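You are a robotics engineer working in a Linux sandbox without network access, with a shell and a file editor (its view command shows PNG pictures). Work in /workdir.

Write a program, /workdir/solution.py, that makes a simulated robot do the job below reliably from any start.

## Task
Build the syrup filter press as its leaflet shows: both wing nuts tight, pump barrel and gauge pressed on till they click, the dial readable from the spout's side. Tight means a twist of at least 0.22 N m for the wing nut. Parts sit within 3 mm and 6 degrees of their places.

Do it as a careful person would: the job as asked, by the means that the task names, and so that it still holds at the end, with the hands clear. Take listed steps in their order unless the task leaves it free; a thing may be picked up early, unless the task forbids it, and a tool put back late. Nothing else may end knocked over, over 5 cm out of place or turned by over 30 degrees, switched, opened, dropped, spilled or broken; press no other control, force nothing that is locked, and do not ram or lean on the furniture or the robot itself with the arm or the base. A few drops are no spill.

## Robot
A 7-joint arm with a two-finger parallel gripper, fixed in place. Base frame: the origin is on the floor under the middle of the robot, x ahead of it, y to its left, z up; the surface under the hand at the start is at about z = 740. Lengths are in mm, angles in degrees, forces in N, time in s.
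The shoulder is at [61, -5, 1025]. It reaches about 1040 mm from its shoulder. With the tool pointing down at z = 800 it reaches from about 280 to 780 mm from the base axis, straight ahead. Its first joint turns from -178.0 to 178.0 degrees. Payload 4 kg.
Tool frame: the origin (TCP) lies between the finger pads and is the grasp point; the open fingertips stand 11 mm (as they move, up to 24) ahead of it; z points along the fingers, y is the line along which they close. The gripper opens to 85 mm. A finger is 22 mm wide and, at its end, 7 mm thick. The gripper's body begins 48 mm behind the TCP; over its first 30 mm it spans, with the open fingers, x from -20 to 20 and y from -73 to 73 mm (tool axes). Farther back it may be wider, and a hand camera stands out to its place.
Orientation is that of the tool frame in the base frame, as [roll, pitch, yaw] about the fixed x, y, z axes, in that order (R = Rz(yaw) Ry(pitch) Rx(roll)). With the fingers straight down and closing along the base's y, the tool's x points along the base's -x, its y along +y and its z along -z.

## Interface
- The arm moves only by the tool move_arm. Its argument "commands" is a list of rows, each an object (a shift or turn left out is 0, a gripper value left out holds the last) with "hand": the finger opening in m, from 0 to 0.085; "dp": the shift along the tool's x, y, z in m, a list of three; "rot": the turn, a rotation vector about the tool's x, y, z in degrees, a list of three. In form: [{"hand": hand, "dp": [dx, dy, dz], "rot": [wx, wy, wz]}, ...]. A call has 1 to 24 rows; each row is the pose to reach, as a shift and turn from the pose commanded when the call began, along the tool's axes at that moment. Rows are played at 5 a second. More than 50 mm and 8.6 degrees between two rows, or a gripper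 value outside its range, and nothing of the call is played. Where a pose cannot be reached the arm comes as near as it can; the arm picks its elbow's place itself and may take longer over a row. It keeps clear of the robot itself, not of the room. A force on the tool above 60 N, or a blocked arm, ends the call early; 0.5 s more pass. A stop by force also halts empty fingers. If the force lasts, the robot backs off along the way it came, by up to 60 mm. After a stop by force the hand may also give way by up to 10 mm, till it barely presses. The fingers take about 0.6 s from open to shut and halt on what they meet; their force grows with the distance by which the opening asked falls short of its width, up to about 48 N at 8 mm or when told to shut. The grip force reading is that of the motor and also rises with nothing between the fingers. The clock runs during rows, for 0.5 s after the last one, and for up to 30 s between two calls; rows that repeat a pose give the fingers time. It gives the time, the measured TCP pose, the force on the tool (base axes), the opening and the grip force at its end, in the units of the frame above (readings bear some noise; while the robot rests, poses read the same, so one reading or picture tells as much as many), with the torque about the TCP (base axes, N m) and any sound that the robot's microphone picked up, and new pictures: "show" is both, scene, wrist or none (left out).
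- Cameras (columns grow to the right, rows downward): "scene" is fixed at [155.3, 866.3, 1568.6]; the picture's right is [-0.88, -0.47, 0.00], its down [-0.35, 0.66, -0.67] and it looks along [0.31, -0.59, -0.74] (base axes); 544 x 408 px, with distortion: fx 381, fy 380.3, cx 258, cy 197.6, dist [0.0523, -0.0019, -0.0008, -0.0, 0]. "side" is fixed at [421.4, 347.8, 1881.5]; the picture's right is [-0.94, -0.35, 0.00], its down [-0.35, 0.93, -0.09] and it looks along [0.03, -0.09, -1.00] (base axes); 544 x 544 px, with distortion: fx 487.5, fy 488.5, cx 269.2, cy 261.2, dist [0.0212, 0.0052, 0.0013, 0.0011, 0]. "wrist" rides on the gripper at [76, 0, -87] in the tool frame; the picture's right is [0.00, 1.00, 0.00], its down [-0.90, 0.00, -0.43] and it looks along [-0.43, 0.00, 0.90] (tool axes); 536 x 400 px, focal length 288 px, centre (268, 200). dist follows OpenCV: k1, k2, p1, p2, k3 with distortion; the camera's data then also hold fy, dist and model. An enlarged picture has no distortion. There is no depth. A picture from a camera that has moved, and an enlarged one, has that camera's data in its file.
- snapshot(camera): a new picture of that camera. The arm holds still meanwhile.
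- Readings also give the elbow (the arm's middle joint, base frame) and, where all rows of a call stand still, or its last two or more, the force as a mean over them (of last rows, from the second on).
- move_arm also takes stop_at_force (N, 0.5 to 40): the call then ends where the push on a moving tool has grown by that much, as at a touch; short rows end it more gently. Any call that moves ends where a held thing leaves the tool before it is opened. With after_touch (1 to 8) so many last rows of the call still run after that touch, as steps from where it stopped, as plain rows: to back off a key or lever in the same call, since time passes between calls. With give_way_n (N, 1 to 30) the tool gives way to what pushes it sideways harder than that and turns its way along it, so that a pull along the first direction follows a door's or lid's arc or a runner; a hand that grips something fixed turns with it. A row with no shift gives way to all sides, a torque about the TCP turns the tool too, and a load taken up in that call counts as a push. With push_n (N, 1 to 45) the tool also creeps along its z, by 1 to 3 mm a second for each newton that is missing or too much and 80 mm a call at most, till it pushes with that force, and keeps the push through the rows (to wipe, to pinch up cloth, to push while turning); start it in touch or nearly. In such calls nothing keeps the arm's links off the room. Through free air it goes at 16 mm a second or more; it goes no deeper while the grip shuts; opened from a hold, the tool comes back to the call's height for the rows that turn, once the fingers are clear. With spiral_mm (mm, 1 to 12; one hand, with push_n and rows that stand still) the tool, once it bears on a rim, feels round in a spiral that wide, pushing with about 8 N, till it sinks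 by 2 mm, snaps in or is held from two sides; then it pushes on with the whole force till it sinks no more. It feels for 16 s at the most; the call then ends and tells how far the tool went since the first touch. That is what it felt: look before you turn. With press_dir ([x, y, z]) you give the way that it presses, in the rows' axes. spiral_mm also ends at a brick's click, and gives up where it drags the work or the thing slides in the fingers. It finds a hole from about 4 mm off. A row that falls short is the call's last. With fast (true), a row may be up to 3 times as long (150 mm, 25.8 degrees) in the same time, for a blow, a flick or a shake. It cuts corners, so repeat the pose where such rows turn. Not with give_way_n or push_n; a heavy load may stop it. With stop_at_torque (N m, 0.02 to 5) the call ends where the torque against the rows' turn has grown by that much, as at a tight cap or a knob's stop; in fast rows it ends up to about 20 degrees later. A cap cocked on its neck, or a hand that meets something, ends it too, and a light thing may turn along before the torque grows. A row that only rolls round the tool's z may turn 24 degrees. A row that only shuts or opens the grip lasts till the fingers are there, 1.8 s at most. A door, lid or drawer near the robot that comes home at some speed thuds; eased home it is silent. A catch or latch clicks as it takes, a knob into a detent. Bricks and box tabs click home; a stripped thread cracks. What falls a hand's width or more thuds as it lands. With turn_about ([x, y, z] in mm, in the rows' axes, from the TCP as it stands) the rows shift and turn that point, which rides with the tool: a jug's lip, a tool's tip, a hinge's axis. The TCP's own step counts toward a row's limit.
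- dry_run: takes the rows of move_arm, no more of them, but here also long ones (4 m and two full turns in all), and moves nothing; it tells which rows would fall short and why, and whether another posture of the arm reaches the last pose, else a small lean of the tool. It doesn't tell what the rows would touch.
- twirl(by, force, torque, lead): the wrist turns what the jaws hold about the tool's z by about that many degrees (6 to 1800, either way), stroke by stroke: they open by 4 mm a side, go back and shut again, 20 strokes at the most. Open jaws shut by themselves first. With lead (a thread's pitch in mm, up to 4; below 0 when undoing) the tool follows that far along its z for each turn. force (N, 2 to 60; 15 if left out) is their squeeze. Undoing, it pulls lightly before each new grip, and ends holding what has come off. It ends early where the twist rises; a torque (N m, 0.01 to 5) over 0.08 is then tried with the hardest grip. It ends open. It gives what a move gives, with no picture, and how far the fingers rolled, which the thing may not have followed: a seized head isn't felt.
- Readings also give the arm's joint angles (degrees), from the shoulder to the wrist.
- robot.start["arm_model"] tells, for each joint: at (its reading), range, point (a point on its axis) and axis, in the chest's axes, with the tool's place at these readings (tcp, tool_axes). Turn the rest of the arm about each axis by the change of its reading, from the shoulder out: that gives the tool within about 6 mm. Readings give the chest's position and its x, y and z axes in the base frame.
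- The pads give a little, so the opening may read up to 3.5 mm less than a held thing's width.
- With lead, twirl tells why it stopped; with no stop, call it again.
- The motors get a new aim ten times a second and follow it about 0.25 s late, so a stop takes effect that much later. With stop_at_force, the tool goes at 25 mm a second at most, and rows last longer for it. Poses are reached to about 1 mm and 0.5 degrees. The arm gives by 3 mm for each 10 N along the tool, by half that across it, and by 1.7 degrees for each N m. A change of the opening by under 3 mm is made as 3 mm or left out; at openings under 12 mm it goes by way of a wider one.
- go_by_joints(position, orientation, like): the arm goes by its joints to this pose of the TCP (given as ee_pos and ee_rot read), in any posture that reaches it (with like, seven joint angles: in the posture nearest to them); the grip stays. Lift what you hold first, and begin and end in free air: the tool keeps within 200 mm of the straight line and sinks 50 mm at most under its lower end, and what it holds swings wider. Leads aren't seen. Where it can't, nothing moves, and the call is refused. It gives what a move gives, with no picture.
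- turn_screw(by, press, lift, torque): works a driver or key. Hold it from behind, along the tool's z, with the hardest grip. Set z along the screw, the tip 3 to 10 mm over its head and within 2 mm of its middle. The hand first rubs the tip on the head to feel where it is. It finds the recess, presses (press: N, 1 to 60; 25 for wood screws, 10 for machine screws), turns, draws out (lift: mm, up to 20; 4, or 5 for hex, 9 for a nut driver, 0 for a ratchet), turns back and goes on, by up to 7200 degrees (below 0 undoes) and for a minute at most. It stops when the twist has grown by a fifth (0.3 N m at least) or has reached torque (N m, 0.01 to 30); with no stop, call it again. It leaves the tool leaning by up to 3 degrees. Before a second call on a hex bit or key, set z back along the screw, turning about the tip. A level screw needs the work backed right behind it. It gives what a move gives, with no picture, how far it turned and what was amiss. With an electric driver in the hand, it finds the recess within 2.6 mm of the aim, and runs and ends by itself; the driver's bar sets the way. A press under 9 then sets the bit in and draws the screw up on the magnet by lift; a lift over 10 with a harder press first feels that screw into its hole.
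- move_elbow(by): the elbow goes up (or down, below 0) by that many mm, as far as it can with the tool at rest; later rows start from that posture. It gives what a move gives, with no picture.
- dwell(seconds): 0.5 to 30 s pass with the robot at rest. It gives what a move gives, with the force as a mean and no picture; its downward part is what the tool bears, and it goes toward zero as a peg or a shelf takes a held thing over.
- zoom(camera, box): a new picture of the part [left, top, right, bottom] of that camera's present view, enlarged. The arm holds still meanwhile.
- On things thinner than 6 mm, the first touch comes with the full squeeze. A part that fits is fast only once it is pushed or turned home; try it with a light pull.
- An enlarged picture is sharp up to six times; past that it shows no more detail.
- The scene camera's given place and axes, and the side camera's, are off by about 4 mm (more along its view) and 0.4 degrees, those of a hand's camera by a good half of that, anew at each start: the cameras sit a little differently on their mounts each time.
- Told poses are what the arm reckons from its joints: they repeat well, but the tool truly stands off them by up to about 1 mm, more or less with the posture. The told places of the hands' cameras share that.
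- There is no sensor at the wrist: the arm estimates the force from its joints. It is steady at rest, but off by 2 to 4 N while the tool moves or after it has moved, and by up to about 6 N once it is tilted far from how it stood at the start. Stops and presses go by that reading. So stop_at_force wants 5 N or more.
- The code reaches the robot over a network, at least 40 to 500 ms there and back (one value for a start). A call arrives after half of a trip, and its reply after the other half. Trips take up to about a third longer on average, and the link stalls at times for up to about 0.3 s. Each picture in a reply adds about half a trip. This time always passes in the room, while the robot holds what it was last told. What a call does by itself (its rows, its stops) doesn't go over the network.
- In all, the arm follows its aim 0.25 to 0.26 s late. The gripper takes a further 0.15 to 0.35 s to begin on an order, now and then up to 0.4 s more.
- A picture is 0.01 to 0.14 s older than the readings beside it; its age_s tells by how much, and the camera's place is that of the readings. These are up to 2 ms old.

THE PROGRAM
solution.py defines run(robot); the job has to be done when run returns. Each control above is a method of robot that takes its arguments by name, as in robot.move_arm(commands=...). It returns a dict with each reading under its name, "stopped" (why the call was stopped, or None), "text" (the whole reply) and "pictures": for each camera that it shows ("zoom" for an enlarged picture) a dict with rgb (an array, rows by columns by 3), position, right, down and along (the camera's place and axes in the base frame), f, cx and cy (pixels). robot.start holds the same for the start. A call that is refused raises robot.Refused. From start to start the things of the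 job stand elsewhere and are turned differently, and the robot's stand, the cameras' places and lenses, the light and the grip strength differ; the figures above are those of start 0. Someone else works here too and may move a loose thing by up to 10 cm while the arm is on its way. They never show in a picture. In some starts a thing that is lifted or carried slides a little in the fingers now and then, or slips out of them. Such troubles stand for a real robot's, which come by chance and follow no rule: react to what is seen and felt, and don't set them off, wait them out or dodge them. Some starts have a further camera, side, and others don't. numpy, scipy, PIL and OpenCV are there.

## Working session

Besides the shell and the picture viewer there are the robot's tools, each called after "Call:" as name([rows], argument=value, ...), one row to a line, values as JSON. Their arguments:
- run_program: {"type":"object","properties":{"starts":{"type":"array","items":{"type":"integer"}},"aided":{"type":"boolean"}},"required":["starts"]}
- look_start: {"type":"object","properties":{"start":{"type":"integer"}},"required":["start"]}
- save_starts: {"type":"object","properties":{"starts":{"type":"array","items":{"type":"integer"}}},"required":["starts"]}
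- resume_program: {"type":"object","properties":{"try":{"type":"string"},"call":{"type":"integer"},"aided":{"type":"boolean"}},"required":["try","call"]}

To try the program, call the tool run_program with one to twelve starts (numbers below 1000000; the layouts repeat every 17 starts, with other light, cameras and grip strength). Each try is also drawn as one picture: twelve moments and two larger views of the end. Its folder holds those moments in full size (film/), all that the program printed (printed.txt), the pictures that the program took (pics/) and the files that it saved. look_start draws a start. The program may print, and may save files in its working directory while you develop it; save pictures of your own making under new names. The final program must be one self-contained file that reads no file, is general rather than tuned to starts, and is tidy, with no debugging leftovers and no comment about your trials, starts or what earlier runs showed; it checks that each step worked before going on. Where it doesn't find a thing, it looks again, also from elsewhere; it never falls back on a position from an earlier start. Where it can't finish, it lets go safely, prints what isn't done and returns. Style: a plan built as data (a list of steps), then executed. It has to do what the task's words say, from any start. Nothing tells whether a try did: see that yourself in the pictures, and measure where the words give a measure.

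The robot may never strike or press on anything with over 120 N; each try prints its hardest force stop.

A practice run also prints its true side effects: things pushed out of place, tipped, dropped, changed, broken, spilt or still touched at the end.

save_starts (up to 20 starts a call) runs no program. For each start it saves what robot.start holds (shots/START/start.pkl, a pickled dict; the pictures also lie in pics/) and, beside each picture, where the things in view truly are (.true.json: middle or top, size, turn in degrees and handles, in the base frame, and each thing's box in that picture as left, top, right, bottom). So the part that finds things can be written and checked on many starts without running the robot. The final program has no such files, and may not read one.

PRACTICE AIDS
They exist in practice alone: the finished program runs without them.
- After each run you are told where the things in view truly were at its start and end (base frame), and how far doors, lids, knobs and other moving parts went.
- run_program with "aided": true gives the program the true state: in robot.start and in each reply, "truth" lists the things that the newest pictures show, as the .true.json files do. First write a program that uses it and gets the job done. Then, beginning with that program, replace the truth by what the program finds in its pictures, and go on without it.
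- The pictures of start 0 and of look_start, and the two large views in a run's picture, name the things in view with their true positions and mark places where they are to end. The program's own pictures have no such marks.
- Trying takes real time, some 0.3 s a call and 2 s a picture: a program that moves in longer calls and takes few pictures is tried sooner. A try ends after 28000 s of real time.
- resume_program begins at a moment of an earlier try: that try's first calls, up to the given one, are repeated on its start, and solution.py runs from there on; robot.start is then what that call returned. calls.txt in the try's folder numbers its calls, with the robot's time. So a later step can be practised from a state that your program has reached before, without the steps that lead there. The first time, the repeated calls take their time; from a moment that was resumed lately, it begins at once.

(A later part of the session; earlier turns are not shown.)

```bash
cd /workdir && cat src/f_arm.py src/h_hand.py
```

```text
# ---------------------------------------------------------------- the arm

class Arm:
    """The robot's controls, in terms of poses."""

    def __init__(self, robot):
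        self.robot, self.reading, self.chain = robot, dict(robot.start), Chain(robot.start)
        self.opening, self.aim, self.hue, self.clicks = self.width, self.tool, None, 0
        first = robot.start["pictures"]["wrist"]
        axes = Rotation.from_matrix(np.transpose([first["right"], first["down"], first["along"]])).as_matrix()
        self.view = Picture(first, pose(first["position"], axes))
        self.mount = inverse(self.tool) @ self.view.camera

    @property
    def tool(self):
        return pose(self.reading["ee_pos"], Rotation.from_euler("xyz", self.reading["ee_rot"], degrees=True).as_matrix())

    @property
    def width(self):
        return float(np.clip(self.reading["width"], 0, 85))

    @property
    def joints(self):
        return np.array(self.reading["joint angles"])

    @property
    def force(self):
        return np.array(self.reading["contact_force"])

    def call(self, control, **arguments):
        reply = getattr(self.robot, control)(**arguments)
        self.reading.update(reply)
        self.clicks += any(word in str(reply.get("heard")) for word in ("snap", "click"))
        if control != "zoom":
            self.aim = self.tool
        return reply

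    def rows(self, steps, **options):
        """Plays poses given in the present tool frame; returns why the arm stopped early, if it did."""
        commands = [{"hand": self.opening / 1000, "dp": list(step[:3, 3] / 1000), "rot": list(turn_of(step))}
                    for step in steps]
        return self.call("move_arm", commands=commands, **options)["stopped"]

    def move(self, *poses, stride=40.0, rest=2, **options):
        """Goes through the poses in straight lines; returns why the arm stopped early, if it did.

        Half of what the last move missed by is made up for.
        """
        path = [between(self.aim, self.tool, 0.5)]
        for goal in poses:
            last = path[-1]
            count = int(max(length((goal - last)[:3, 3]) / stride, length(turn_of(inverse(last) @ goal)) / 8)) + 1
            path += [between(last, goal, (row + 1) / count) for row in range(count)]
        path += [path[-1]] * rest
        for first in range(0, len(path) - 1, 24):
            stopped = self.rows(inverse(path[first]) @ np.array(path[first + 1:first + 25]), **options)
            if stopped:
                return stopped
        self.aim = path[-1]
        return None

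    def grip(self, opening):
        self.opening = float(np.clip(opening, 0, 85))
        self.rows([np.eye(4)])

    def push(self, force, **options):
        """Presses along the tool with that force for a second."""
        return self.call("move_arm", commands=[{"hand": self.opening / 1000}] * 5, push_n=force, **options)

    def swing(self, joints):
        """Goes to these joint angles along a straight line in joint space."""
        start = self.joints
        pieces = int(abs(joints[0] - start[0]) / 60) + 1
        for aim in np.linspace(start, joints, pieces + 1)[1:]:
            path = self.chain.forward(np.linspace(self.joints, aim, 9))[0]
            orientation = Rotation.from_matrix(path[-1, :3, :3]).as_euler("xyz", degrees=True)
            try:
                stopped = self.call("go_by_joints", position=list(path[-1, :3, 3]), orientation=list(orientation),
                                    like=list(aim))["stopped"]
            except self.robot.Refused:
                stopped = self.move(*path[1:])
            if stopped:
                raise Trouble(f"the arm was stopped on its way: {stopped}")

    def snap(self, points, load=()):
        """An enlarged picture that takes in these points."""
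        self.view.camera = self.tool @ self.mount
        size = self.view.size
        pixels = np.clip(self.view.project(points)[0], 0, size)
        low, high = pixels.min(0) - 14, pixels.max(0) + 14
        half = np.clip(((high - low) / size).max(), 1 / 6, 1) * size / 2
        middle = np.clip((low + high) / 2, half, size - half)
        return self.zoom(np.r_[middle - half, middle + half], load)

    def zoom(self, box, load=()):
        data = self.call("zoom", camera="wrist", box=[float(side) for side in box])["pictures"]["zoom"]
        width = round(self.width)
        picture = Picture(data, self.tool @ self.mount,
                          [(fingers(width), self.tool, 1.0), (hand(width, True), self.tool, 2.0), *load])
        if self.hue is not None:
            picture.balance(self.hue)
        return picture

    def calibrate(self):
        """Finds how the camera sits on its mount from where it sees the open fingers."""
        pads = finger_pads(85.2)
        pictures = [self.snap(carry(self.tool, solid.corners)) for solid in pads.solids[2:]]
        for picture in pictures:
            picture.screens = []
        seen, quality = fit(pads, self.tool, pictures, [4, 4, 4, 1.5, 1.5, 1.5], self.tool, reach=10)
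        if quality > 0.7:
            self.mount = inverse(seen) @ pictures[0].camera
        return quality > 0.7


# ---------------------------------------------------------------- handling parts

# The bearings from which the table is surveyed, first and later on, and the two views taken from each.
SURVEYS = [(-48, -24, 0, 24, 48, 72, 94), (-60, -36, -12, 12, 36, 60, 84)]
SURVEY_VIEWS = [(120, 0, 416, 221), (135, 185, 401, 383.5)]


def above(tool, height):
    """The tool pose drawn back from a grip, upward and square to the closing line."""
    return pose(height * unit(UP - tool[:3, 1] * tool[2, 1])) @ tool


class Handler:
    """Looks at, takes, carries and sets down the things on the table."""

    def __init__(self, robot):
        self.arm, self.scene = Arm(robot), Scene()
        self.held = self.pinch = self.in_hand = self.origin = None

    # moving

    def go(self, *poses, **options):
        stopped = self.arm.move(*poses, **options)
        if stopped:
            raise Trouble(f"the arm was stopped: {stopped}")

    def rise(self):
        """Draws the hand straight up into free air; returns why it stopped early, if it did."""
        height = np.clip(TABLE + 170 - carry(self.arm.tool, self.body())[:, 2].min(), 20, 170)
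        return self.arm.move(shift(z=height) @ self.arm.tool, stride=5, stop_at_force=20)

    def body(self):
        """Points all over the hand and its load, in the tool frame."""
        width = round(max(self.arm.width, self.arm.opening))
        load = [carry(self.in_hand, self.held.shape.skin(8))] if self.held else []
        return np.vstack([hand(width).skin(12), fingers(width).skin(8), *load])

    def raised(self, tool, level):
        """The pose lifted till the hand is above the level, drawn in where it would be out of reach; and its joints."""
        tool = shift(z=max(0, level - carry(tool, self.body())[:, 2].min())) @ tool
        inward = unit((self.arm.chain.foot - tool[:3, 3]) * [1, 1, 0])
        options = np.array([pose(step * inward) @ tool for step in (0, 20, 40, 70, 110)])
        joints, cost = strain(self.arm.chain, options)
        best = np.argmin(cost + np.arange(len(options)))
        return (options[best], joints[best]) if np.isfinite(cost[best]) else (None, None)

    def travel(self, goal):
        """Takes the hand and its load to the goal, over everything in between."""
        arm, relief, body = self.arm, self.scene.relief(), self.body()
        distance, turn = apart(arm.tool, goal)
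        shares = np.linspace(0, 1, 25)
        straight = np.array([between(arm.tool, goal, share) for share in shares])
        joints, margin = arm.chain.solve(straight)
        smooth = margin[1:].min() > 2 and np.abs(np.diff([arm.joints, *joints], axis=0)).max() < 60
        clearance = np.minimum(3 + 0.4 * distance * np.minimum(shares, 1 - shares), 20)
        if distance < 400 and turn < 35 and smooth and np.all(relief.gap(straight, body, coarse=True) > clearance):
            return self.go(goal)
        for level in TABLE + np.array([150, 190, 230, 280, 330]):
            (lifted, first), (_, last) = self.raised(arm.tool, level), self.raised(goal, level)
            if first is None:
                lifted, first = arm.tool, arm.joints
            if last is not None and relief.gap(arm.chain.forward(np.linspace(first, last, 60))[0], body, True).min() > 10:
                self.go(lifted, rest=0)
                arm.swing(last)
                return self.go(goal)
        raise Trouble("there is no free way for the arm")

    def easiest(self, tools, costs, sides):
        """Of the tool poses, the one that is easiest to reach when shifted by these sides; returns it so shifted."""
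        arm, relief, body = self.arm, self.scene.relief(), self.body()
        for side in sides:
            shifted = np.array(tools) @ shift(y=side)
            costs = costs + strain(arm.chain, shifted, arm.joints)[1] / len(sides)
            costs[relief.gap(shifted, body, coarse=True) < 8] = np.inf
        if np.isinf(costs.min()):
            raise Trouble("the arm cannot get there")
        return sorted((tools[costs.argmin()] @ shift(y=side) for side in sides), key=lambda tool: apart(tool, arm.tool)[0])

    # looking

    def load(self):
        """The held thing as a screen in pictures."""
        return [(self.held.shape, self.arm.tool @ self.in_hand, 1.5)] if self.held else []

    def snap(self, thing, margin=6.0):
        corners = thing.corners
        return self.arm.snap(corners + margin * unit(corners - thing.middle), self.load())

    def survey(self, bearings):
        """Sweeps the table from high up and takes stock."""
        arm, pictures = self.arm, []
        if heading(arm.tool[:3, 3]) > np.mean(bearings):
            bearings = bearings[::-1]
        for bearing in bearings:
            self.travel(pose(arm.chain.foot) @ spin(z=bearing) @ downward((560, 0, TABLE + 430), 0, 20))
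            pictures += [arm.zoom(box, self.load()) for box in SURVEY_VIEWS]
        if arm.hue is None:
            arm.hue = table_hue(pictures)
            for picture in pictures:
                picture.balance(arm.hue)
        self.scene.take_stock(pictures, (0.45, 0.3, 0.1))
        keep_all(pictures, self.scene)

    def inspect(self, thing, elsewhere):
        """Looks for the thing at its last place from two points close by; returns a picture if it is there.

        With a load in the hand, the two points lie far enough apart to see past that.
        """
        scene, arm = self.scene, self.arm
        distance = 100 + thing.shape.radius / 2 + (80 if thing.state == MISSING or self.held else 0)
        spread = 190 if self.held else 40
        yaws, leans, extras = np.reshape(np.meshgrid(np.arange(0, 360, 30), (0, 20, -20), (0, 60)), (3, -1))
        views = [downward(thing.middle, yaw, lean) @ shift(z=-distance - extra) for yaw, lean, extra in zip(yaws, leans, extras)]
        alike = np.array([apart(view, arm.tool)[1] < 80 for view in views])
        if not self.held:
            arm.opening = 85
        wides, close_ups = [], []
        for view in self.easiest(views, slant_cost(leans) + extras / 20 + 4 * elsewhere * alike, (-spread, spread)):
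            self.travel(view)
            wides.append(arm.zoom([0, 0, *arm.view.size], self.load()))
            if not close_ups or thing.state == MISSING:
                scene.take_stock(wides, (0.4, 0.25), reach=250)
            close_ups.append(self.snap(thing, 12))
        found = scene.search(thing, close_ups, 0.25, reach=40 + thing.shape.radius)
        keep(close_ups[0], thing.shape, thing.frame)
        keep(close_ups[1], thing.shape, thing.frame)
        if not found:
            thing.state = MISSING
        elif length(thing.middle - carry(views[0], (0, 0, distance))) < 50 or not thing.is_part:
            scene.measure_around(thing, wides)
            return close_ups[-1]
        return None

    def locate(self, thing):
        """Finds the thing, wherever it is by now; returns a picture of it from close by."""
        for bearings in (*SURVEYS[::-1], None):
            for count in range(3 if thing.frame is not None else 0):
                picture = self.inspect(thing, count > 0 and thing.state == MISSING)
                if picture:
                    return picture
            if bearings:
                self.survey(bearings)
        raise Trouble(f"the {thing.kind} was not found")

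    def measure_held(self):
        """Measures how the held thing sits in the fingers, in which it may have slid."""
        thing, tool = self.held, self.arm.tool
        thing.frame = tool @ self.in_hand
        pictures = [self.arm.snap(thing.corners + 10 * unit(thing.corners - thing.middle))]
        self.scene.screen(pictures, thing)
        pivot = shift(z=fingertip(self.pinch.width) - 6)
        slid = [tool @ pivot @ spin(y=turn) @ inverse(pivot) @ self.in_hand for turn in (0, -12, 12, -25, 25)]
        frame, _ = refit(thing, slid, pictures, [4, 2, 4, 2, 6, 2], tool, reach=10)
        frame, merit = refit(thing, [frame], pictures, [2, 1, 2, 1, 3, 1], tool)
        log("held", thing.kind, merit, (inverse(tool) @ frame - self.in_hand)[:3, 3], turn_of(inverse(tool) @ frame @ inverse(self.in_hand)))
        keep(pictures[0], thing.shape, frame)
        if merit > 0.2:
            thing.frame, self.in_hand = frame, inverse(tool) @ frame
        return merit > 0.2

    # taking and setting down

    def attitudes(self, thing):
        """Sets of attitudes in which to set the thing down, the most useful first, and whether each needs a firm grip.

        A nut that is let go at a slight tilt tips onto its foot.
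        """
        if thing.tilt < 30:
            return [([UPRIGHT], False)]
        upright = [spin(x=-22), spin(x=22)] if thing.kind == "nut" else [UPRIGHT]
        halfway = ON_END if thing.kind in PLATES else LYING
        turned_half = [([halfway, halfway @ ABOUT], True)] if thing.tilt > 105 else []
        return [(upright, True), *turned_half, ([pose(turn=thing.frame[:3, :3])], False)]

    def plan_grip(self, thing, seats, absent=()):
        """A grip in which the thing can go to one of its seats, or else to a place where it is easier to take."""
        relief = self.scene.relief(thing, *absent)
        sunk = -relief.gap(thing.frame, thing.shape.corners)[0]
        if 0 < sunk < 3:  # it cannot lie deeper than what bears it
            thing.frame = shift(z=sunk) @ thing.frame
        grip = choose_grip(self.arm, relief, thing, seats, seating=True) if thing.tilt < 30 else None
        for attitudes, firm in self.attitudes(thing):
            grip = grip or choose_grip(self.arm, relief, thing, self.scene.resting(thing, attitudes), firm=firm)
        return grip

    def choose_goal(self, goals, seating=False):
        """The best of these poses for the held thing, or None."""
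        end, _ = cheapest_end(self.arm.chain, self.scene.relief(), self.pinch, goals @ inverse(self.in_hand),
                              self.arm.joints, 0.0, seating)
        return None if end is None else goals[end]

    def take(self, thing, picture, seats=()):
        """Grips and lifts the thing that the picture shows; returns False if there is no room for that."""
        arm, pictures = self.arm, [picture]
        for height, doubt in ((95, [3, 3, 3, 3, 3, 4]), (LIFT, [2, 2, 0.7, 1, 1, 3])):
            grip = self.plan_grip(thing, seats)
            if grip is None:
                return False
            pinch, hold = grip
            log("grip", thing.kind, pinch.width, pinch.firm, "slant", angle((thing.frame @ hold)[:3, 2], -UP), hold[:3, 3])
            arm.opening = pinch.width + pinch.stroke
            self.travel(above(thing.frame @ hold, height))
            pictures.append(self.snap(thing))
            self.scene.measure(thing, pictures, doubt)
            pictures.clear()
        tool = thing.frame @ hold
        room = self.scene.relief(thing).gap(tool, fingers(pinch.width, pinch.stroke).skin(3))[0]
        deepest = shift(z=-room - 0.5) @ tool if room < 2.5 else tool  # near the floor, the fingers go right down to it
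        self.go(above(tool, 18))
        thing.failed.append(pinch)
        stopped = arm.move(above(tool, 7), stride=4, stop_at_force=10) or arm.move(deepest, stride=3, stop_at_force=8)
        log("at grip", why(stopped), (inverse(tool) @ arm.tool)[:3, 3], arm.force, "room", room)
        if (arm.tool - tool)[2, 3] > 3:
            raise Trouble(f"the fingers met something on their way to the {thing.kind}")
        arm.grip(pinch.width - 9)
        log("gripped", arm.width, arm.reading["finger_force"], arm.force)
        if abs(arm.width - pinch.width + 1) > 4:
            arm.grip(pinch.width + pinch.stroke)
            raise Trouble(f"the fingers missed the {thing.kind}")
        thing.failed.pop()
        self.held, self.pinch, self.origin = thing, pinch, thing.frame
        self.in_hand, thing.state = inverse(arm.tool) @ thing.frame, HELD
        self.go(above(arm.tool, LIFT), stride=12)
        self.measure_held()
        return True

    def clear_beside(self, thing):
        """Takes up a loose part that keeps the fingers from the thing; returns whether there is one."""
        others = [other for other in self.scene.neighbours(thing, 80) if other.is_part]
        for absent in (*([other] for other in others), others):
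            if absent and self.plan_grip(thing, (), absent):
                for other in absent:
                    if self.plan_grip(other, ()) and self.take(other, self.locate(other)):
                        return True
        return False

    def push_clear(self, thing):
        """Pushes the thing with the shut fingers toward where there is room to take it."""
        arm, relief = self.arm, self.scene.relief(thing)
        for cost, way, distance in pushes(arm, self.scene, thing):
            path = push_path(arm.chain, relief, thing, way, distance)
            if path is not None:
                break
        else:
            thing.failed.clear()
            raise Trouble(f"there is no room to take the {thing.kind}")
        log("push", thing.kind, cost, way, distance, "from", path[0, :3, 3], "slant", angle(path[0, :3, 2], -UP))
        thing.visited += [thing.middle, thing.middle + distance * way]
        arm.opening = 0
        self.travel(shift(z=thing.corners[:, 2].max() + 45 - path[0, 2, 3]) @ path[0])
        self.go(shift(z=15) @ path[0], stride=10, stop_at_force=12)
        stopped = arm.move(path[0], stride=3, stop_at_force=8)
        log("push down", why(stopped), (arm.tool - path[0])[:3, 3], arm.force)
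        if apart(arm.tool, path[0])[0] < 4:
            stopped = arm.move(*path[1:], stop_at_force=12)
            log("pushed", why(stopped), (arm.tool - path[-1])[:3, 3], arm.force)
            thing.frame = settled(relief, thing, pose(max(0, (arm.tool - path[2])[:3, 3] @ way) * way) @ thing.frame)
            arm.move(pose(2 * UP - 3 * way) @ arm.tool)
        self.rise()

    def bring(self, frame, **options):
        """Moves the held thing straight to this pose; returns why the arm stopped early, if it did."""
        stopped = self.arm.move(frame @ inverse(self.in_hand), **options)
        self.held.frame = self.arm.tool @ self.in_hand
        if self.arm.width < self.arm.opening + 3:
            raise Trouble(f"the {self.held.kind} slipped out of the fingers")
        return stopped

    def let_go(self, state=LOOSE):
        self.held.frame, self.held.state = self.arm.tool @ self.in_hand, state
        self.held = None
        self.arm.grip(self.pinch.width + self.pinch.stroke)

    def set_down(self):
        """Puts the held thing at a free spot, upright if that can be done, or else back where it came from."""
        thing = self.held
        goals = (self.choose_goal(self.scene.resting(thing, attitudes))
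                 for attitudes, firm in self.attitudes(thing) if self.pinch.firm or not firm)
        goal = next((goal for goal in goals if goal is not None), self.origin)
        self.travel(shift(z=LIFT) @ goal @ inverse(self.in_hand))
        self.measure_held()
        if not self.bring(shift(z=10) @ goal, stride=8, stop_at_force=10):
            stopped = self.bring(shift(z=-5) @ goal, stride=2, stop_at_force=5)
            log("down", why(stopped), (self.arm.tool @ self.in_hand - goal)[:3, 3], self.arm.force, "slant", angle(self.arm.tool[:3, 2], -UP))
        self.let_go()
        self.go(above(self.arm.tool, 12), above(self.arm.tool, 60), stride=12)

    def recover(self):
        """After a mishap: takes note of a lost load, and draws the hand up into free air."""
        arm = self.arm
        arm.call("dwell", seconds=1.5)
        if self.held and arm.width < arm.opening + 3:
            self.let_go(MISSING)
        elif not self.held and arm.opening < arm.width - 1:
            arm.grip(arm.width + 10)
        if self.rise() and self.held:
            self.let_go(MISSING)
            self.rise()
```

```bash
cd /workdir && cat src/g_plan.py
```

```text
# ---------------------------------------------------------------- what stands on the table

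PLATES = ("pad", "frame", "waffle", "head")
TRAYS = {"pad tray": ("pad",), "plate tray": ("frame", "waffle", "head")}
STOCK = ("stand", *["pad"] * 4, "leaflet", "head", "waffle", "frame", "frame", "plunger", "barrel", "gauge",
         "nut", "nut", *TRAYS)
MISSING, LOOSE, HELD, BUILT = "missing", "loose", "held", "built"


@dataclass(eq=False)
class Thing:
    kind: str
    frame: np.ndarray = None  # where it was last known to be
    state: str = MISSING
    failed: list = field(default_factory=list)  # pinches that did not get hold of it
    visited: list = field(default_factory=list)  # places from and toward which it has been pushed

    @property
    def shape(self):
        return SHAPES[self.kind]

    @property
    def middle(self):
        return carry(self.frame, self.shape.middle)

    @property
    def corners(self):
        return carry(self.frame, self.shape.corners)

    @property
    def tilt(self):
        return angle(self.frame[:3, 2], UP)

    @property
    def is_part(self):
        return self.kind in ATTITUDES


class Relief:
    """The height of whatever stands on each square millimetre of the table."""

    def __init__(self, things):
        self.fine = np.full(MAP_SIZE, TABLE, np.float32)
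        for thing in things:
            for solid in thing.shape.solids:
                spots = cells(carry(thing.frame, solid.corners))
                patch = tuple(slice(low, high + 1) for low, high in zip(spots.min(0), spots.max(0)))
                places = np.dstack(np.mgrid[patch]) + MAP_CORNER
                self.fine[patch] = np.maximum(self.fine[patch], solid.tops(thing.frame, places))
        self.coarse = cv2.dilate(self.fine, np.ones((13, 13)))

    def height(self, points, coarse=False):
        spots = cells(points)
        return (self.coarse if coarse else self.fine)[spots[..., 0], spots[..., 1]]

    def gap(self, frames, points, coarse=False):
        """For each frame, the least height of its points above the relief."""
        frames = np.reshape(frames, (-1, 4, 4)).astype(np.float32)
        points = points.astype(np.float32) @ frames[:, :3, :3].transpose(0, 2, 1) + frames[:, None, :3, 3]
        return (points[..., 2] - self.height(points, coarse)).min(1)

    def crowding(self, tools, pinch):
        """For each tool pose, a cost for how little room the hand has there; infinite if it has none."""
        room = self.gap(tools, hand(pinch.width + pinch.stroke).skin(12), coarse=True)
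        cost = np.where(room > 4, np.maximum(0, 20 - room) / 10, np.inf)
        for margin, penalty in ((0.5, np.inf), (2.0, 3.0), (4.0, 1.0)):
            left = np.flatnonzero(np.isfinite(cost))
            if len(left):
                cost[left[self.gap(tools[left], fingers(pinch.width, pinch.stroke, margin).skin(3)) < 0.3]] += penalty
        return cost


class Scene:
    """What is known of the things on the table, kept up to date from pictures."""

    def __init__(self):
        self.things = [Thing(kind) for kind in STOCK]
        self.stand = self.things[0]

    def all(self, kinds=STOCK, states=(LOOSE, BUILT)):
        return [thing for thing in self.things if thing.kind in kinds and thing.state in states]

    def relief(self, *without):
        """A missing thing still counts where it was last seen."""
        return Relief([thing for thing in self.all(states=(LOOSE, BUILT, MISSING))
                       if thing.frame is not None and thing not in without])

    def screen(self, pictures, *subjects):
        """Notes in the pictures which other things may hide the subjects."""
        others = [(thing.shape, thing.frame, 0.8) for thing in self.all()
                  if thing not in subjects and thing.kind not in TRAYS]
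        for picture in pictures:
            picture.screens = picture.hand + others

    def riders(self, thing):
        return self.all(states=(BUILT,)) if thing is self.stand else []

    def note(self, thing, frame):
        for rider in self.riders(thing):
            rider.frame = frame @ inverse(thing.frame) @ rider.frame
        thing.frame, thing.state = frame, BUILT if thing.state == BUILT else LOOSE

    def whole(self, thing, pictures):
        """The shape of the thing with all that is built onto it; the pictures are made ready to look for that."""
        members = [thing, *self.riders(thing)]
        self.screen(pictures, *members)
        if len(members) == 1:
            return thing.shape
        return joined([(member.shape, levelled(inverse(thing.frame) @ member.frame)) for member in members])

    def search(self, thing, pictures, least, reach=np.inf):
        """Looks for the thing within reach of its last place; returns whether it was found with that much merit."""
        search = Search(thing.kind, self.whole(thing, pictures), pictures, self.relief(thing))
        leaflet = Relief(self.all(("leaflet",)))

        def allowed(place):
            near = thing.frame is None or length((place - thing.middle)[:2]) < reach
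            with_stand = self.stand.state == MISSING or length((place - self.stand.middle)[:2]) < 750
            return near and with_stand and 200 < length(place[:2]) < 1100 and leaflet.height(place, True) < TABLE + 20

        if thing.kind not in TRAYS:
            guesses = search.guesses(allowed)
        else:
            guesses = search.likeliest(tray_guesses(self.all(TRAYS[thing.kind], (LOOSE,))), 6 * (thing.frame is None))
        if thing.frame is not None:
            falls = np.arange(0, max(1, thing.corners[:, 2].min() - TABLE), 12)
            guesses += [shift(z=-fall) @ thing.frame for fall in falls]
        merit, frame = search.best(guesses)
        log("search", thing.kind, merit, *(() if frame is None else (frame[:3, 3], angle(frame[:3, 2], UP))))
        if merit > least:
            self.note(thing, frame)
        return merit > least

    def neighbours(self, thing, gap):
        """The loose things that come within that gap of the thing, the nearest first."""
        others = [other for other in self.all(states=(LOOSE,)) if other is not thing]
        points = carry(thing.frame, thing.shape.skin(12))
        gaps = [KDTree(carry(other.frame, other.shape.skin(12))).query(points)[0].min() for other in others]
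        return [others[number] for number in np.argsort(gaps) if gaps[number] < gap]

    def measure_around(self, thing, pictures):
        """Measures anew whatever stands close enough to the thing to be in the fingers' way."""
        for other in self.neighbours(thing, 45):
            self.screen(pictures, other)
            if other.kind in TRAYS:
                frame, edges = fit(other.shape, other.frame, pictures, [2, 2, 0.3, 0.1, 0.1, 0.7])
                pushed, more = fit(other.shape, other.frame, pictures, [12, 12, 0.3, 0.1, 0.1, 3], reach=30)
                frame, edges = (pushed, more) if more > 1.3 * edges else (frame, edges)
                log("  tray", edges, (frame - other.frame)[:3, 3])
                other.frame = frame if edges > 0.25 else other.frame
            elif other.is_part and share_shown(other.shape, other.frame, pictures) > 0.6:
                self.search(other, pictures, 0.3, reach=30)

    def take_stock(self, pictures, demands, reach=np.inf):
        """Checks by their colours that the things in view are still there, then looks for the missing ones.

        From round to round, less merit is demanded of them.
        """
        for thing in self.all((*ATTITUDES, "stand"), (LOOSE,)):
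            shape = self.whole(thing, pictures)
            if share_shown(shape, thing.frame, pictures) > 0.8 and agreement(shape, thing.frame, pictures)[0] < 0.6:
                log("  gone", thing.kind, agreement(shape, thing.frame, pictures)[0], thing.middle)
                thing.state = MISSING
        for least in demands:
            for thing in self.all(states=(MISSING,)):
                self.search(thing, pictures, least if thing.is_part else demands[-1], reach)

    def measure(self, thing, pictures, doubt, turns=(0,)):
        """Fits the thing near where it is thought to be, trying these turns about its axis."""
        self.screen(pictures, thing)
        frame, merit = refit(thing, [thing.frame @ spin(z=turn) for turn in turns], pictures, doubt,
                             level_axes(thing.frame))
        log("measure", thing.kind, merit, (frame - thing.frame)[:3, 3], turn_of(frame @ inverse(thing.frame)))
        keep(pictures[-1], thing.shape, frame)
        if merit < 0.2:
            thing.state = MISSING
            raise Trouble(f"the {thing.kind} is not where it was")
        self.note(thing, frame)

    def ground(self, thing):
        """A map of what is surely table: the area between the other things."""
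        corners = np.vstack([other.corners for other in self.all() if other is not thing])
        return cv2.fillConvexPoly(np.zeros(MAP_SIZE, np.uint8), cv2.convexHull(cells(corners)[:, ::-1].copy()), 1)

    def free_spots(self, thing):
        """A few level places with room around them."""
        heights, ground = self.relief(thing).fine, self.ground(thing)
        uneven = cv2.dilate(heights, np.ones((3, 3))) - heights > 1
        room = cv2.distanceTransform(ground * (heights < TABLE + 8) * ~uneven, cv2.DIST_L2, 5)
        places = np.dstack(np.mgrid[:MAP_SIZE[0], :MAP_SIZE[1]]) + MAP_CORNER
        merit = np.minimum(room, 90) - np.maximum(0, np.abs(length(places) - 570) - 60) / 3
        merit -= length(places - thing.middle[:2]) / 20
        merit[room < min(thing.shape.radius + 12, 50)] = -np.inf
        spots = []
        while len(spots) < 4 and np.isfinite(merit.max()):
            spot = np.unravel_index(merit.argmax(), MAP_SIZE)
            spots.append(np.r_[places[spot], heights[spot]])
            merit[length(places - places[spot]) < 70] = -np.inf
        return spots

    def resting(self, thing, attitudes):
        """Poses in which the thing has one of these attitudes: at the free spots, or for a plate on a tray's rails."""
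        frames, spots = [], self.free_spots(thing)
        for attitude in attitudes:
            x, y, _ = carry(attitude, thing.shape.middle)
            centred = shift(-x, -y, -carry(attitude, thing.shape.corners)[:, 2].min()) @ attitude
            frames += [pose(spot) @ spin(z=yaw) @ centred for spot in spots for yaw in range(0, 360, 30)]
        if thing.kind in PLATES and attitudes[0] is UPRIGHT:
            frames += [tray.frame @ shift(x, -38, 18) @ spin(z=turn)
                       for tray in self.all(TRAYS) for x in range(-120, 121, 40) for turn in (90, -90)]
        frames = np.reshape(frames, (-1, 4, 4))
        return frames[self.relief(thing).gap(frames, thing.shape.skin(4), coarse=True) > -1]


def refit(thing, guesses, pictures, doubt, axes, reach=6.0):
    """The best fit of the thing near one of the guesses, and its merit."""
    frame, edges = max((fit(thing.shape, guess, pictures, doubt, axes, reach) for guess in guesses),
                       key=lambda result: result[1])
    if thing.kind == "gauge":
        frame = dial_up(frame, pictures[-1])
    return frame, edges * agreement(thing.shape, frame, pictures)[0] ** 2


# ---------------------------------------------------------------- choosing a grip

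LIFT = 35.0


@dataclass
class Pinch:
    """A way to take a thing: a point between the fingers, their closing line, and how far the tips pass the point."""
    point: np.ndarray
    across: np.ndarray
    width: float
    depths: tuple
    cost: float = 0.0
    firm: bool = True  # whether it holds the thing well enough to turn it over or to build it in
    stroke: float = 12.0
    leans: tuple = (0, -10, 10, -20, 20, -30, 30, -35, 40, 45, 50, 55, 60, 65)

    def resembles(self, other, within):
        return (self.width == other.width and length(self.point - other.point) < within
                and abs(self.across @ other.across) > 0.93)


def pinches(thing):
    """The ways to take a thing as it stands or lies, in the base frame."""
    frame, lying = thing.frame, 30 < thing.tilt < 150
    x, y, axis = frame[:3, :3].T
    level = unit(np.cross(axis, UP))
    lengthwise = np.cross(UP, level)

    def at(*point):
        return carry(frame, point)

    if thing.kind in PLATES:
        depths = (9.5, 7.0, 4.5, 3.0, 2.0, 1.0) if thing.kind == "pad" else (12.0, 9.0, 5.0, 2.0)
        return [Pinch(at(along, 0, THICKNESS[thing.kind] / 2), y, PLATE_WIDTH, depths, abs(along) / 12,
                      leans=Pinch.leans[:9])
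                for along in (0, -15, 15, -30, 30, -50, 50)]
    if thing.kind == "nut" and not lying:
        return [Pinch(at(0, 0, 17), x, 38, (11.0, 7.0, 4.0), stroke=10)]
    if thing.kind == "nut":
        droop = 19 * abs(x[2]) * UP  # the fingers have to reach the lower wing
        return [*(Pinch(at(0, 0, z) - droop, level, 38, (7.0, 5.0, 3.5, 2.5, 1.8, 1.2, 0.6), abs(z - 16) / 3, stroke=8,
                        leans=(0, -10, 10, -20, 20)) for z in (16, 13, 19)),
                Pinch(at(0, 0, 11.5), lengthwise, 23, (6.0, 3.0), 1, False, 8),
                Pinch(at(0, 0, 5.5) + 6 * UP, lengthwise, 11, (2.0, 1.0, 0.0, -1.0), 4, False, 8),
                *(Pinch(at(side * 13, 0, 24), level, 11, (5.0,), 3, False, 6) for side in (-1, 1))]
    width, heights = {"gauge": (36, (21,)), "barrel": (33, (60, 45)), "plunger": (30, (90,))}[thing.kind]
    if not lying:
        return [Pinch(at(0, 0, z), np.cos(turn) * x + np.sin(turn) * y, width, (14.0, 9.0, 5.0), rank)
                for rank, z in enumerate(heights) for turn in np.radians(np.arange(0, 180, 15))]
    ways = [Pinch(at(0, 0, z), level, width, (12.0, 9.0, 5.0), rank) for rank, z in enumerate(heights)]
    ways += [Pinch(at(0, 0, z), level, width, (3.0, 1.5), 2, False, 8) for z in heights]
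    ways += [Pinch(at(0, 0, z), unit(level + slope * UP), width, (9.0, 5.0), 2 + rank)
             for rank, z in enumerate(heights) for slope in (-0.2, 0.2)]
    if thing.kind == "plunger":
        return [*ways, Pinch(at(0, 0, 56), level, 24, (7.0, 4.0), 2), Pinch(at(0, 0, 40), level, 8, (6.0,), 1, False)]
    span = thing.shape.corners[:, 2].max()
    return [*ways, Pinch(thing.middle, lengthwise, span, (4.0, -4.0), 3, False, min(8, 85 - span))]


def slant_cost(slant):
    return np.abs(slant) / 15 + (slant / 40) ** 2


def grips(pinch):
    """Tool poses for a pinch, and what each costs."""
    down = -unit(UP - pinch.across * pinch.across[2])
    tools, costs = [], []
    for y in (pinch.across, -pinch.across):
        square = pose(pinch.point, np.transpose([np.cross(y, down), y, down]))
        for lean in pinch.leans:
            for depth in pinch.depths:
                tools.append(square @ spin(y=lean) @ shift(z=depth - fingertip(pinch.width)))
                costs.append(pinch.cost + 4 * (1 - (depth + 2) / (pinch.depths[0] + 2)) + slant_cost(lean))
    return np.array(tools), np.array(costs)


def strain(chain, tools, joints=None):
    """Joint angles for each tool pose, and a cost for being near the arm's limits and far from the given joints."""
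    solved, margin = chain.solve(tools)
    margin = np.minimum(margin, solved[:, 3] - 10)
    cost = np.where(margin > 1.5, np.maximum(0, 25 - margin) / 8 + 2 * np.maximum(0, 9 - margin), np.inf)
    return solved, cost if joints is None else cost + np.abs(solved - joints).max(1) / 150


def cheapest_end(chain, relief, pinch, ends, joints, costs, seating, least=np.inf):
    """The number of the best tool pose in which to let go, and its total cost; None if none costs under least.

    joints and costs tell for each of these ends where the arm comes from and what getting there has cost.
    For seating a part, the hand has to be nearly upright.
    """
    rise, steepest = (9.0, 32.0) if seating else (0.5, 72.0)
    slants = np.degrees(np.arccos(np.clip(-ends[:, 2, 2], -1, 1)))
    totals, best = np.where(slants < steepest, costs + slant_cost(slants), np.inf), None
    joints = np.broadcast_to(joints, (len(ends), 7))
    for batch in np.split(np.argsort(totals), np.arange(100, len(ends), 100)):
        batch = batch[totals[batch] < least]
        if len(batch):
            totals[batch] += relief.crowding(shift(z=rise) @ ends[batch], pinch)
            batch = batch[totals[batch] < least]
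        if len(batch):
            totals[batch] += strain(chain, ends[batch], joints[batch])[1]
            if totals[batch].min() < least:
                best, least = batch[totals[batch].argmin()], totals[batch].min()
    return best, least


def choose_grip(arm, relief, thing, goals, seating=False, firm=True):
    """The best pinch for taking the thing to one of the goals, with the tool's pose in the thing's frame; or None."""
    best, least = None, np.inf
    for pinch in pinches(thing):
        has_failed = any(pinch.resembles(other, thing.shape.radius / 4) for other in thing.failed)
        if pinch.cost > least or firm and not pinch.firm or abs(pinch.across[2]) > 0.8 or has_failed:
            continue
        tools, costs = grips(pinch)
        costs += relief.crowding(tools, pinch)
        tools, costs = tools[costs < least], costs[costs < least]
        if len(tools) and len(goals):
            joints, extra = strain(arm.chain, tools, arm.joints)
            costs += extra + strain(arm.chain, shift(z=LIFT) @ tools)[1]
            holds = inverse(thing.frame) @ tools
            grip, goal = np.mgrid[:len(tools), :len(goals)].reshape(2, -1)
            end, least = cheapest_end(arm.chain, relief, pinch, goals[goal] @ holds[grip], joints[grip], costs[grip],
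                                      seating, least)
            if end is not None:
                best = pinch, holds[grip[end]]
    return best


# ---------------------------------------------------------------- choosing a push

def settled(relief, thing, frame):
    """Roughly the pose in which the thing comes to rest from this one: it sinks, and a plate also tips toward level."""
    shape, axis = thing.shape, frame[:3, 2] * np.sign(frame[2, 2] + 0.02)
    tip = unit(np.cross(axis, UP)) * angle(axis, UP) * (thing.kind in PLATES)
    pivot = pose(carry(frame, shape.middle))
    frames = [pivot @ spin(*share * tip) @ inverse(pivot) @ frame for share in np.linspace(0, 1, 7)]
    core = shape.middle + (shape.skin(4) - shape.middle) * (1 - 4 / np.ptp(shape.corners, axis=0))  # 2 mm inside
    gaps = relief.gap(frames, core)
    return shift(z=2 - gaps.max()) @ frames[gaps.argmax()]


def pushes(arm, scene, thing):
    """Straight pushes as (cost, way, distance): cheap ones lead to where it can be gripped, dear ones just elsewhere."""
    relief, found = scene.relief(thing), []
    beyond = cv2.distanceTransform(1 - scene.ground(thing), cv2.DIST_L2, 5)
    for turn in range(0, 360, 30):
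        way = (level_axes(thing.frame) @ spin(z=turn))[:3, 0]
        frame, distance, grippable = settled(relief, thing, thing.frame), 0, []
        while distance < 120 and len(grippable) < 2:
            moved = Thing(thing.kind, settled(relief, thing, pose(5 * way) @ frame))
            rises = moved.middle[2] > carry(frame, thing.shape.middle)[2] + 2.5
            if rises or beyond[tuple(cells(moved.middle))] > beyond[tuple(cells(thing.middle))] + 10:
                break
            frame, distance = moved.frame, distance + 5
            if distance % 15 == 0 and choose_grip(arm, relief, moved, frame[None], firm=False):
                grippable.append(distance)
        if distance >= 10:
            distance = grippable[-1] if grippable else min(distance, 60)
            cost = distance / 30 - len(grippable) if grippable else 8 - distance / 20
            repeats = sum(length((thing.middle + distance * way - place)[:2]) < 15 for place in thing.visited)
            found.append((cost + 1.5 * (turn % 90 > 0) + 6 * repeats, way, distance))
    return sorted(found, key=lambda push: push[0])


def push_path(chain, relief, thing, way, distance):
    """Tool poses along which the shut fingers, as low as they can go, push the thing that far; or None."""
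    own, tips, body = Relief([thing]), fingers(0, 0, 1.5).skin(3), hand(0).skin(12)
    alongs = np.arange(-thing.shape.radius - 40, distance, 3)
    aside = np.cross(UP, way)
    half = np.ptp(thing.corners @ aside) / 2
    options = [(share, yaw, lean) for share in (0, -0.3, 0.3, -0.6, 0.6) for yaw in range(0, 360, 45)
               for lean in (0, -15, 15, -30, 30)]
    for share, yaw, lean in sorted(options, key=lambda o: 5 * abs(o[0]) + (o[1] % 90 > 0) + abs(o[2]) / 15):
        tool = downward(thing.middle + share * half * aside, heading(way) + yaw, lean) @ shift(z=-fingertip(0))
        line = np.array([pose(along * way) @ tool for along in alongs])
        # How far each pose has to be raised to pass over the other things, and over the thing itself.
        floor = np.maximum(1 - relief.gap(line, tips), 5 - relief.gap(line, body, coarse=True))
        over = -own.gap(line, tips)
        touch = np.argmax(over - floor > 2.5)
        if touch < 2:
            continue
        span = slice(touch - 2, touch + 1 + distance // 3)
        lifts = np.maximum.accumulate(floor[span][::-1])[::-1].clip(over[touch:touch + 3].max() - 14)
        path = np.array([shift(z=lift) @ tool for lift, tool in zip(lifts, line[span])])
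        meets = over[touch] - lifts[2] > 2.5 and over[touch - 2] < lifts[0] + 0.5
        if meets and own.gap(path[0], body)[0] > 0 and np.isfinite(strain(chain, path[[0, -1]])[1]).all():
            return path
    return None
```

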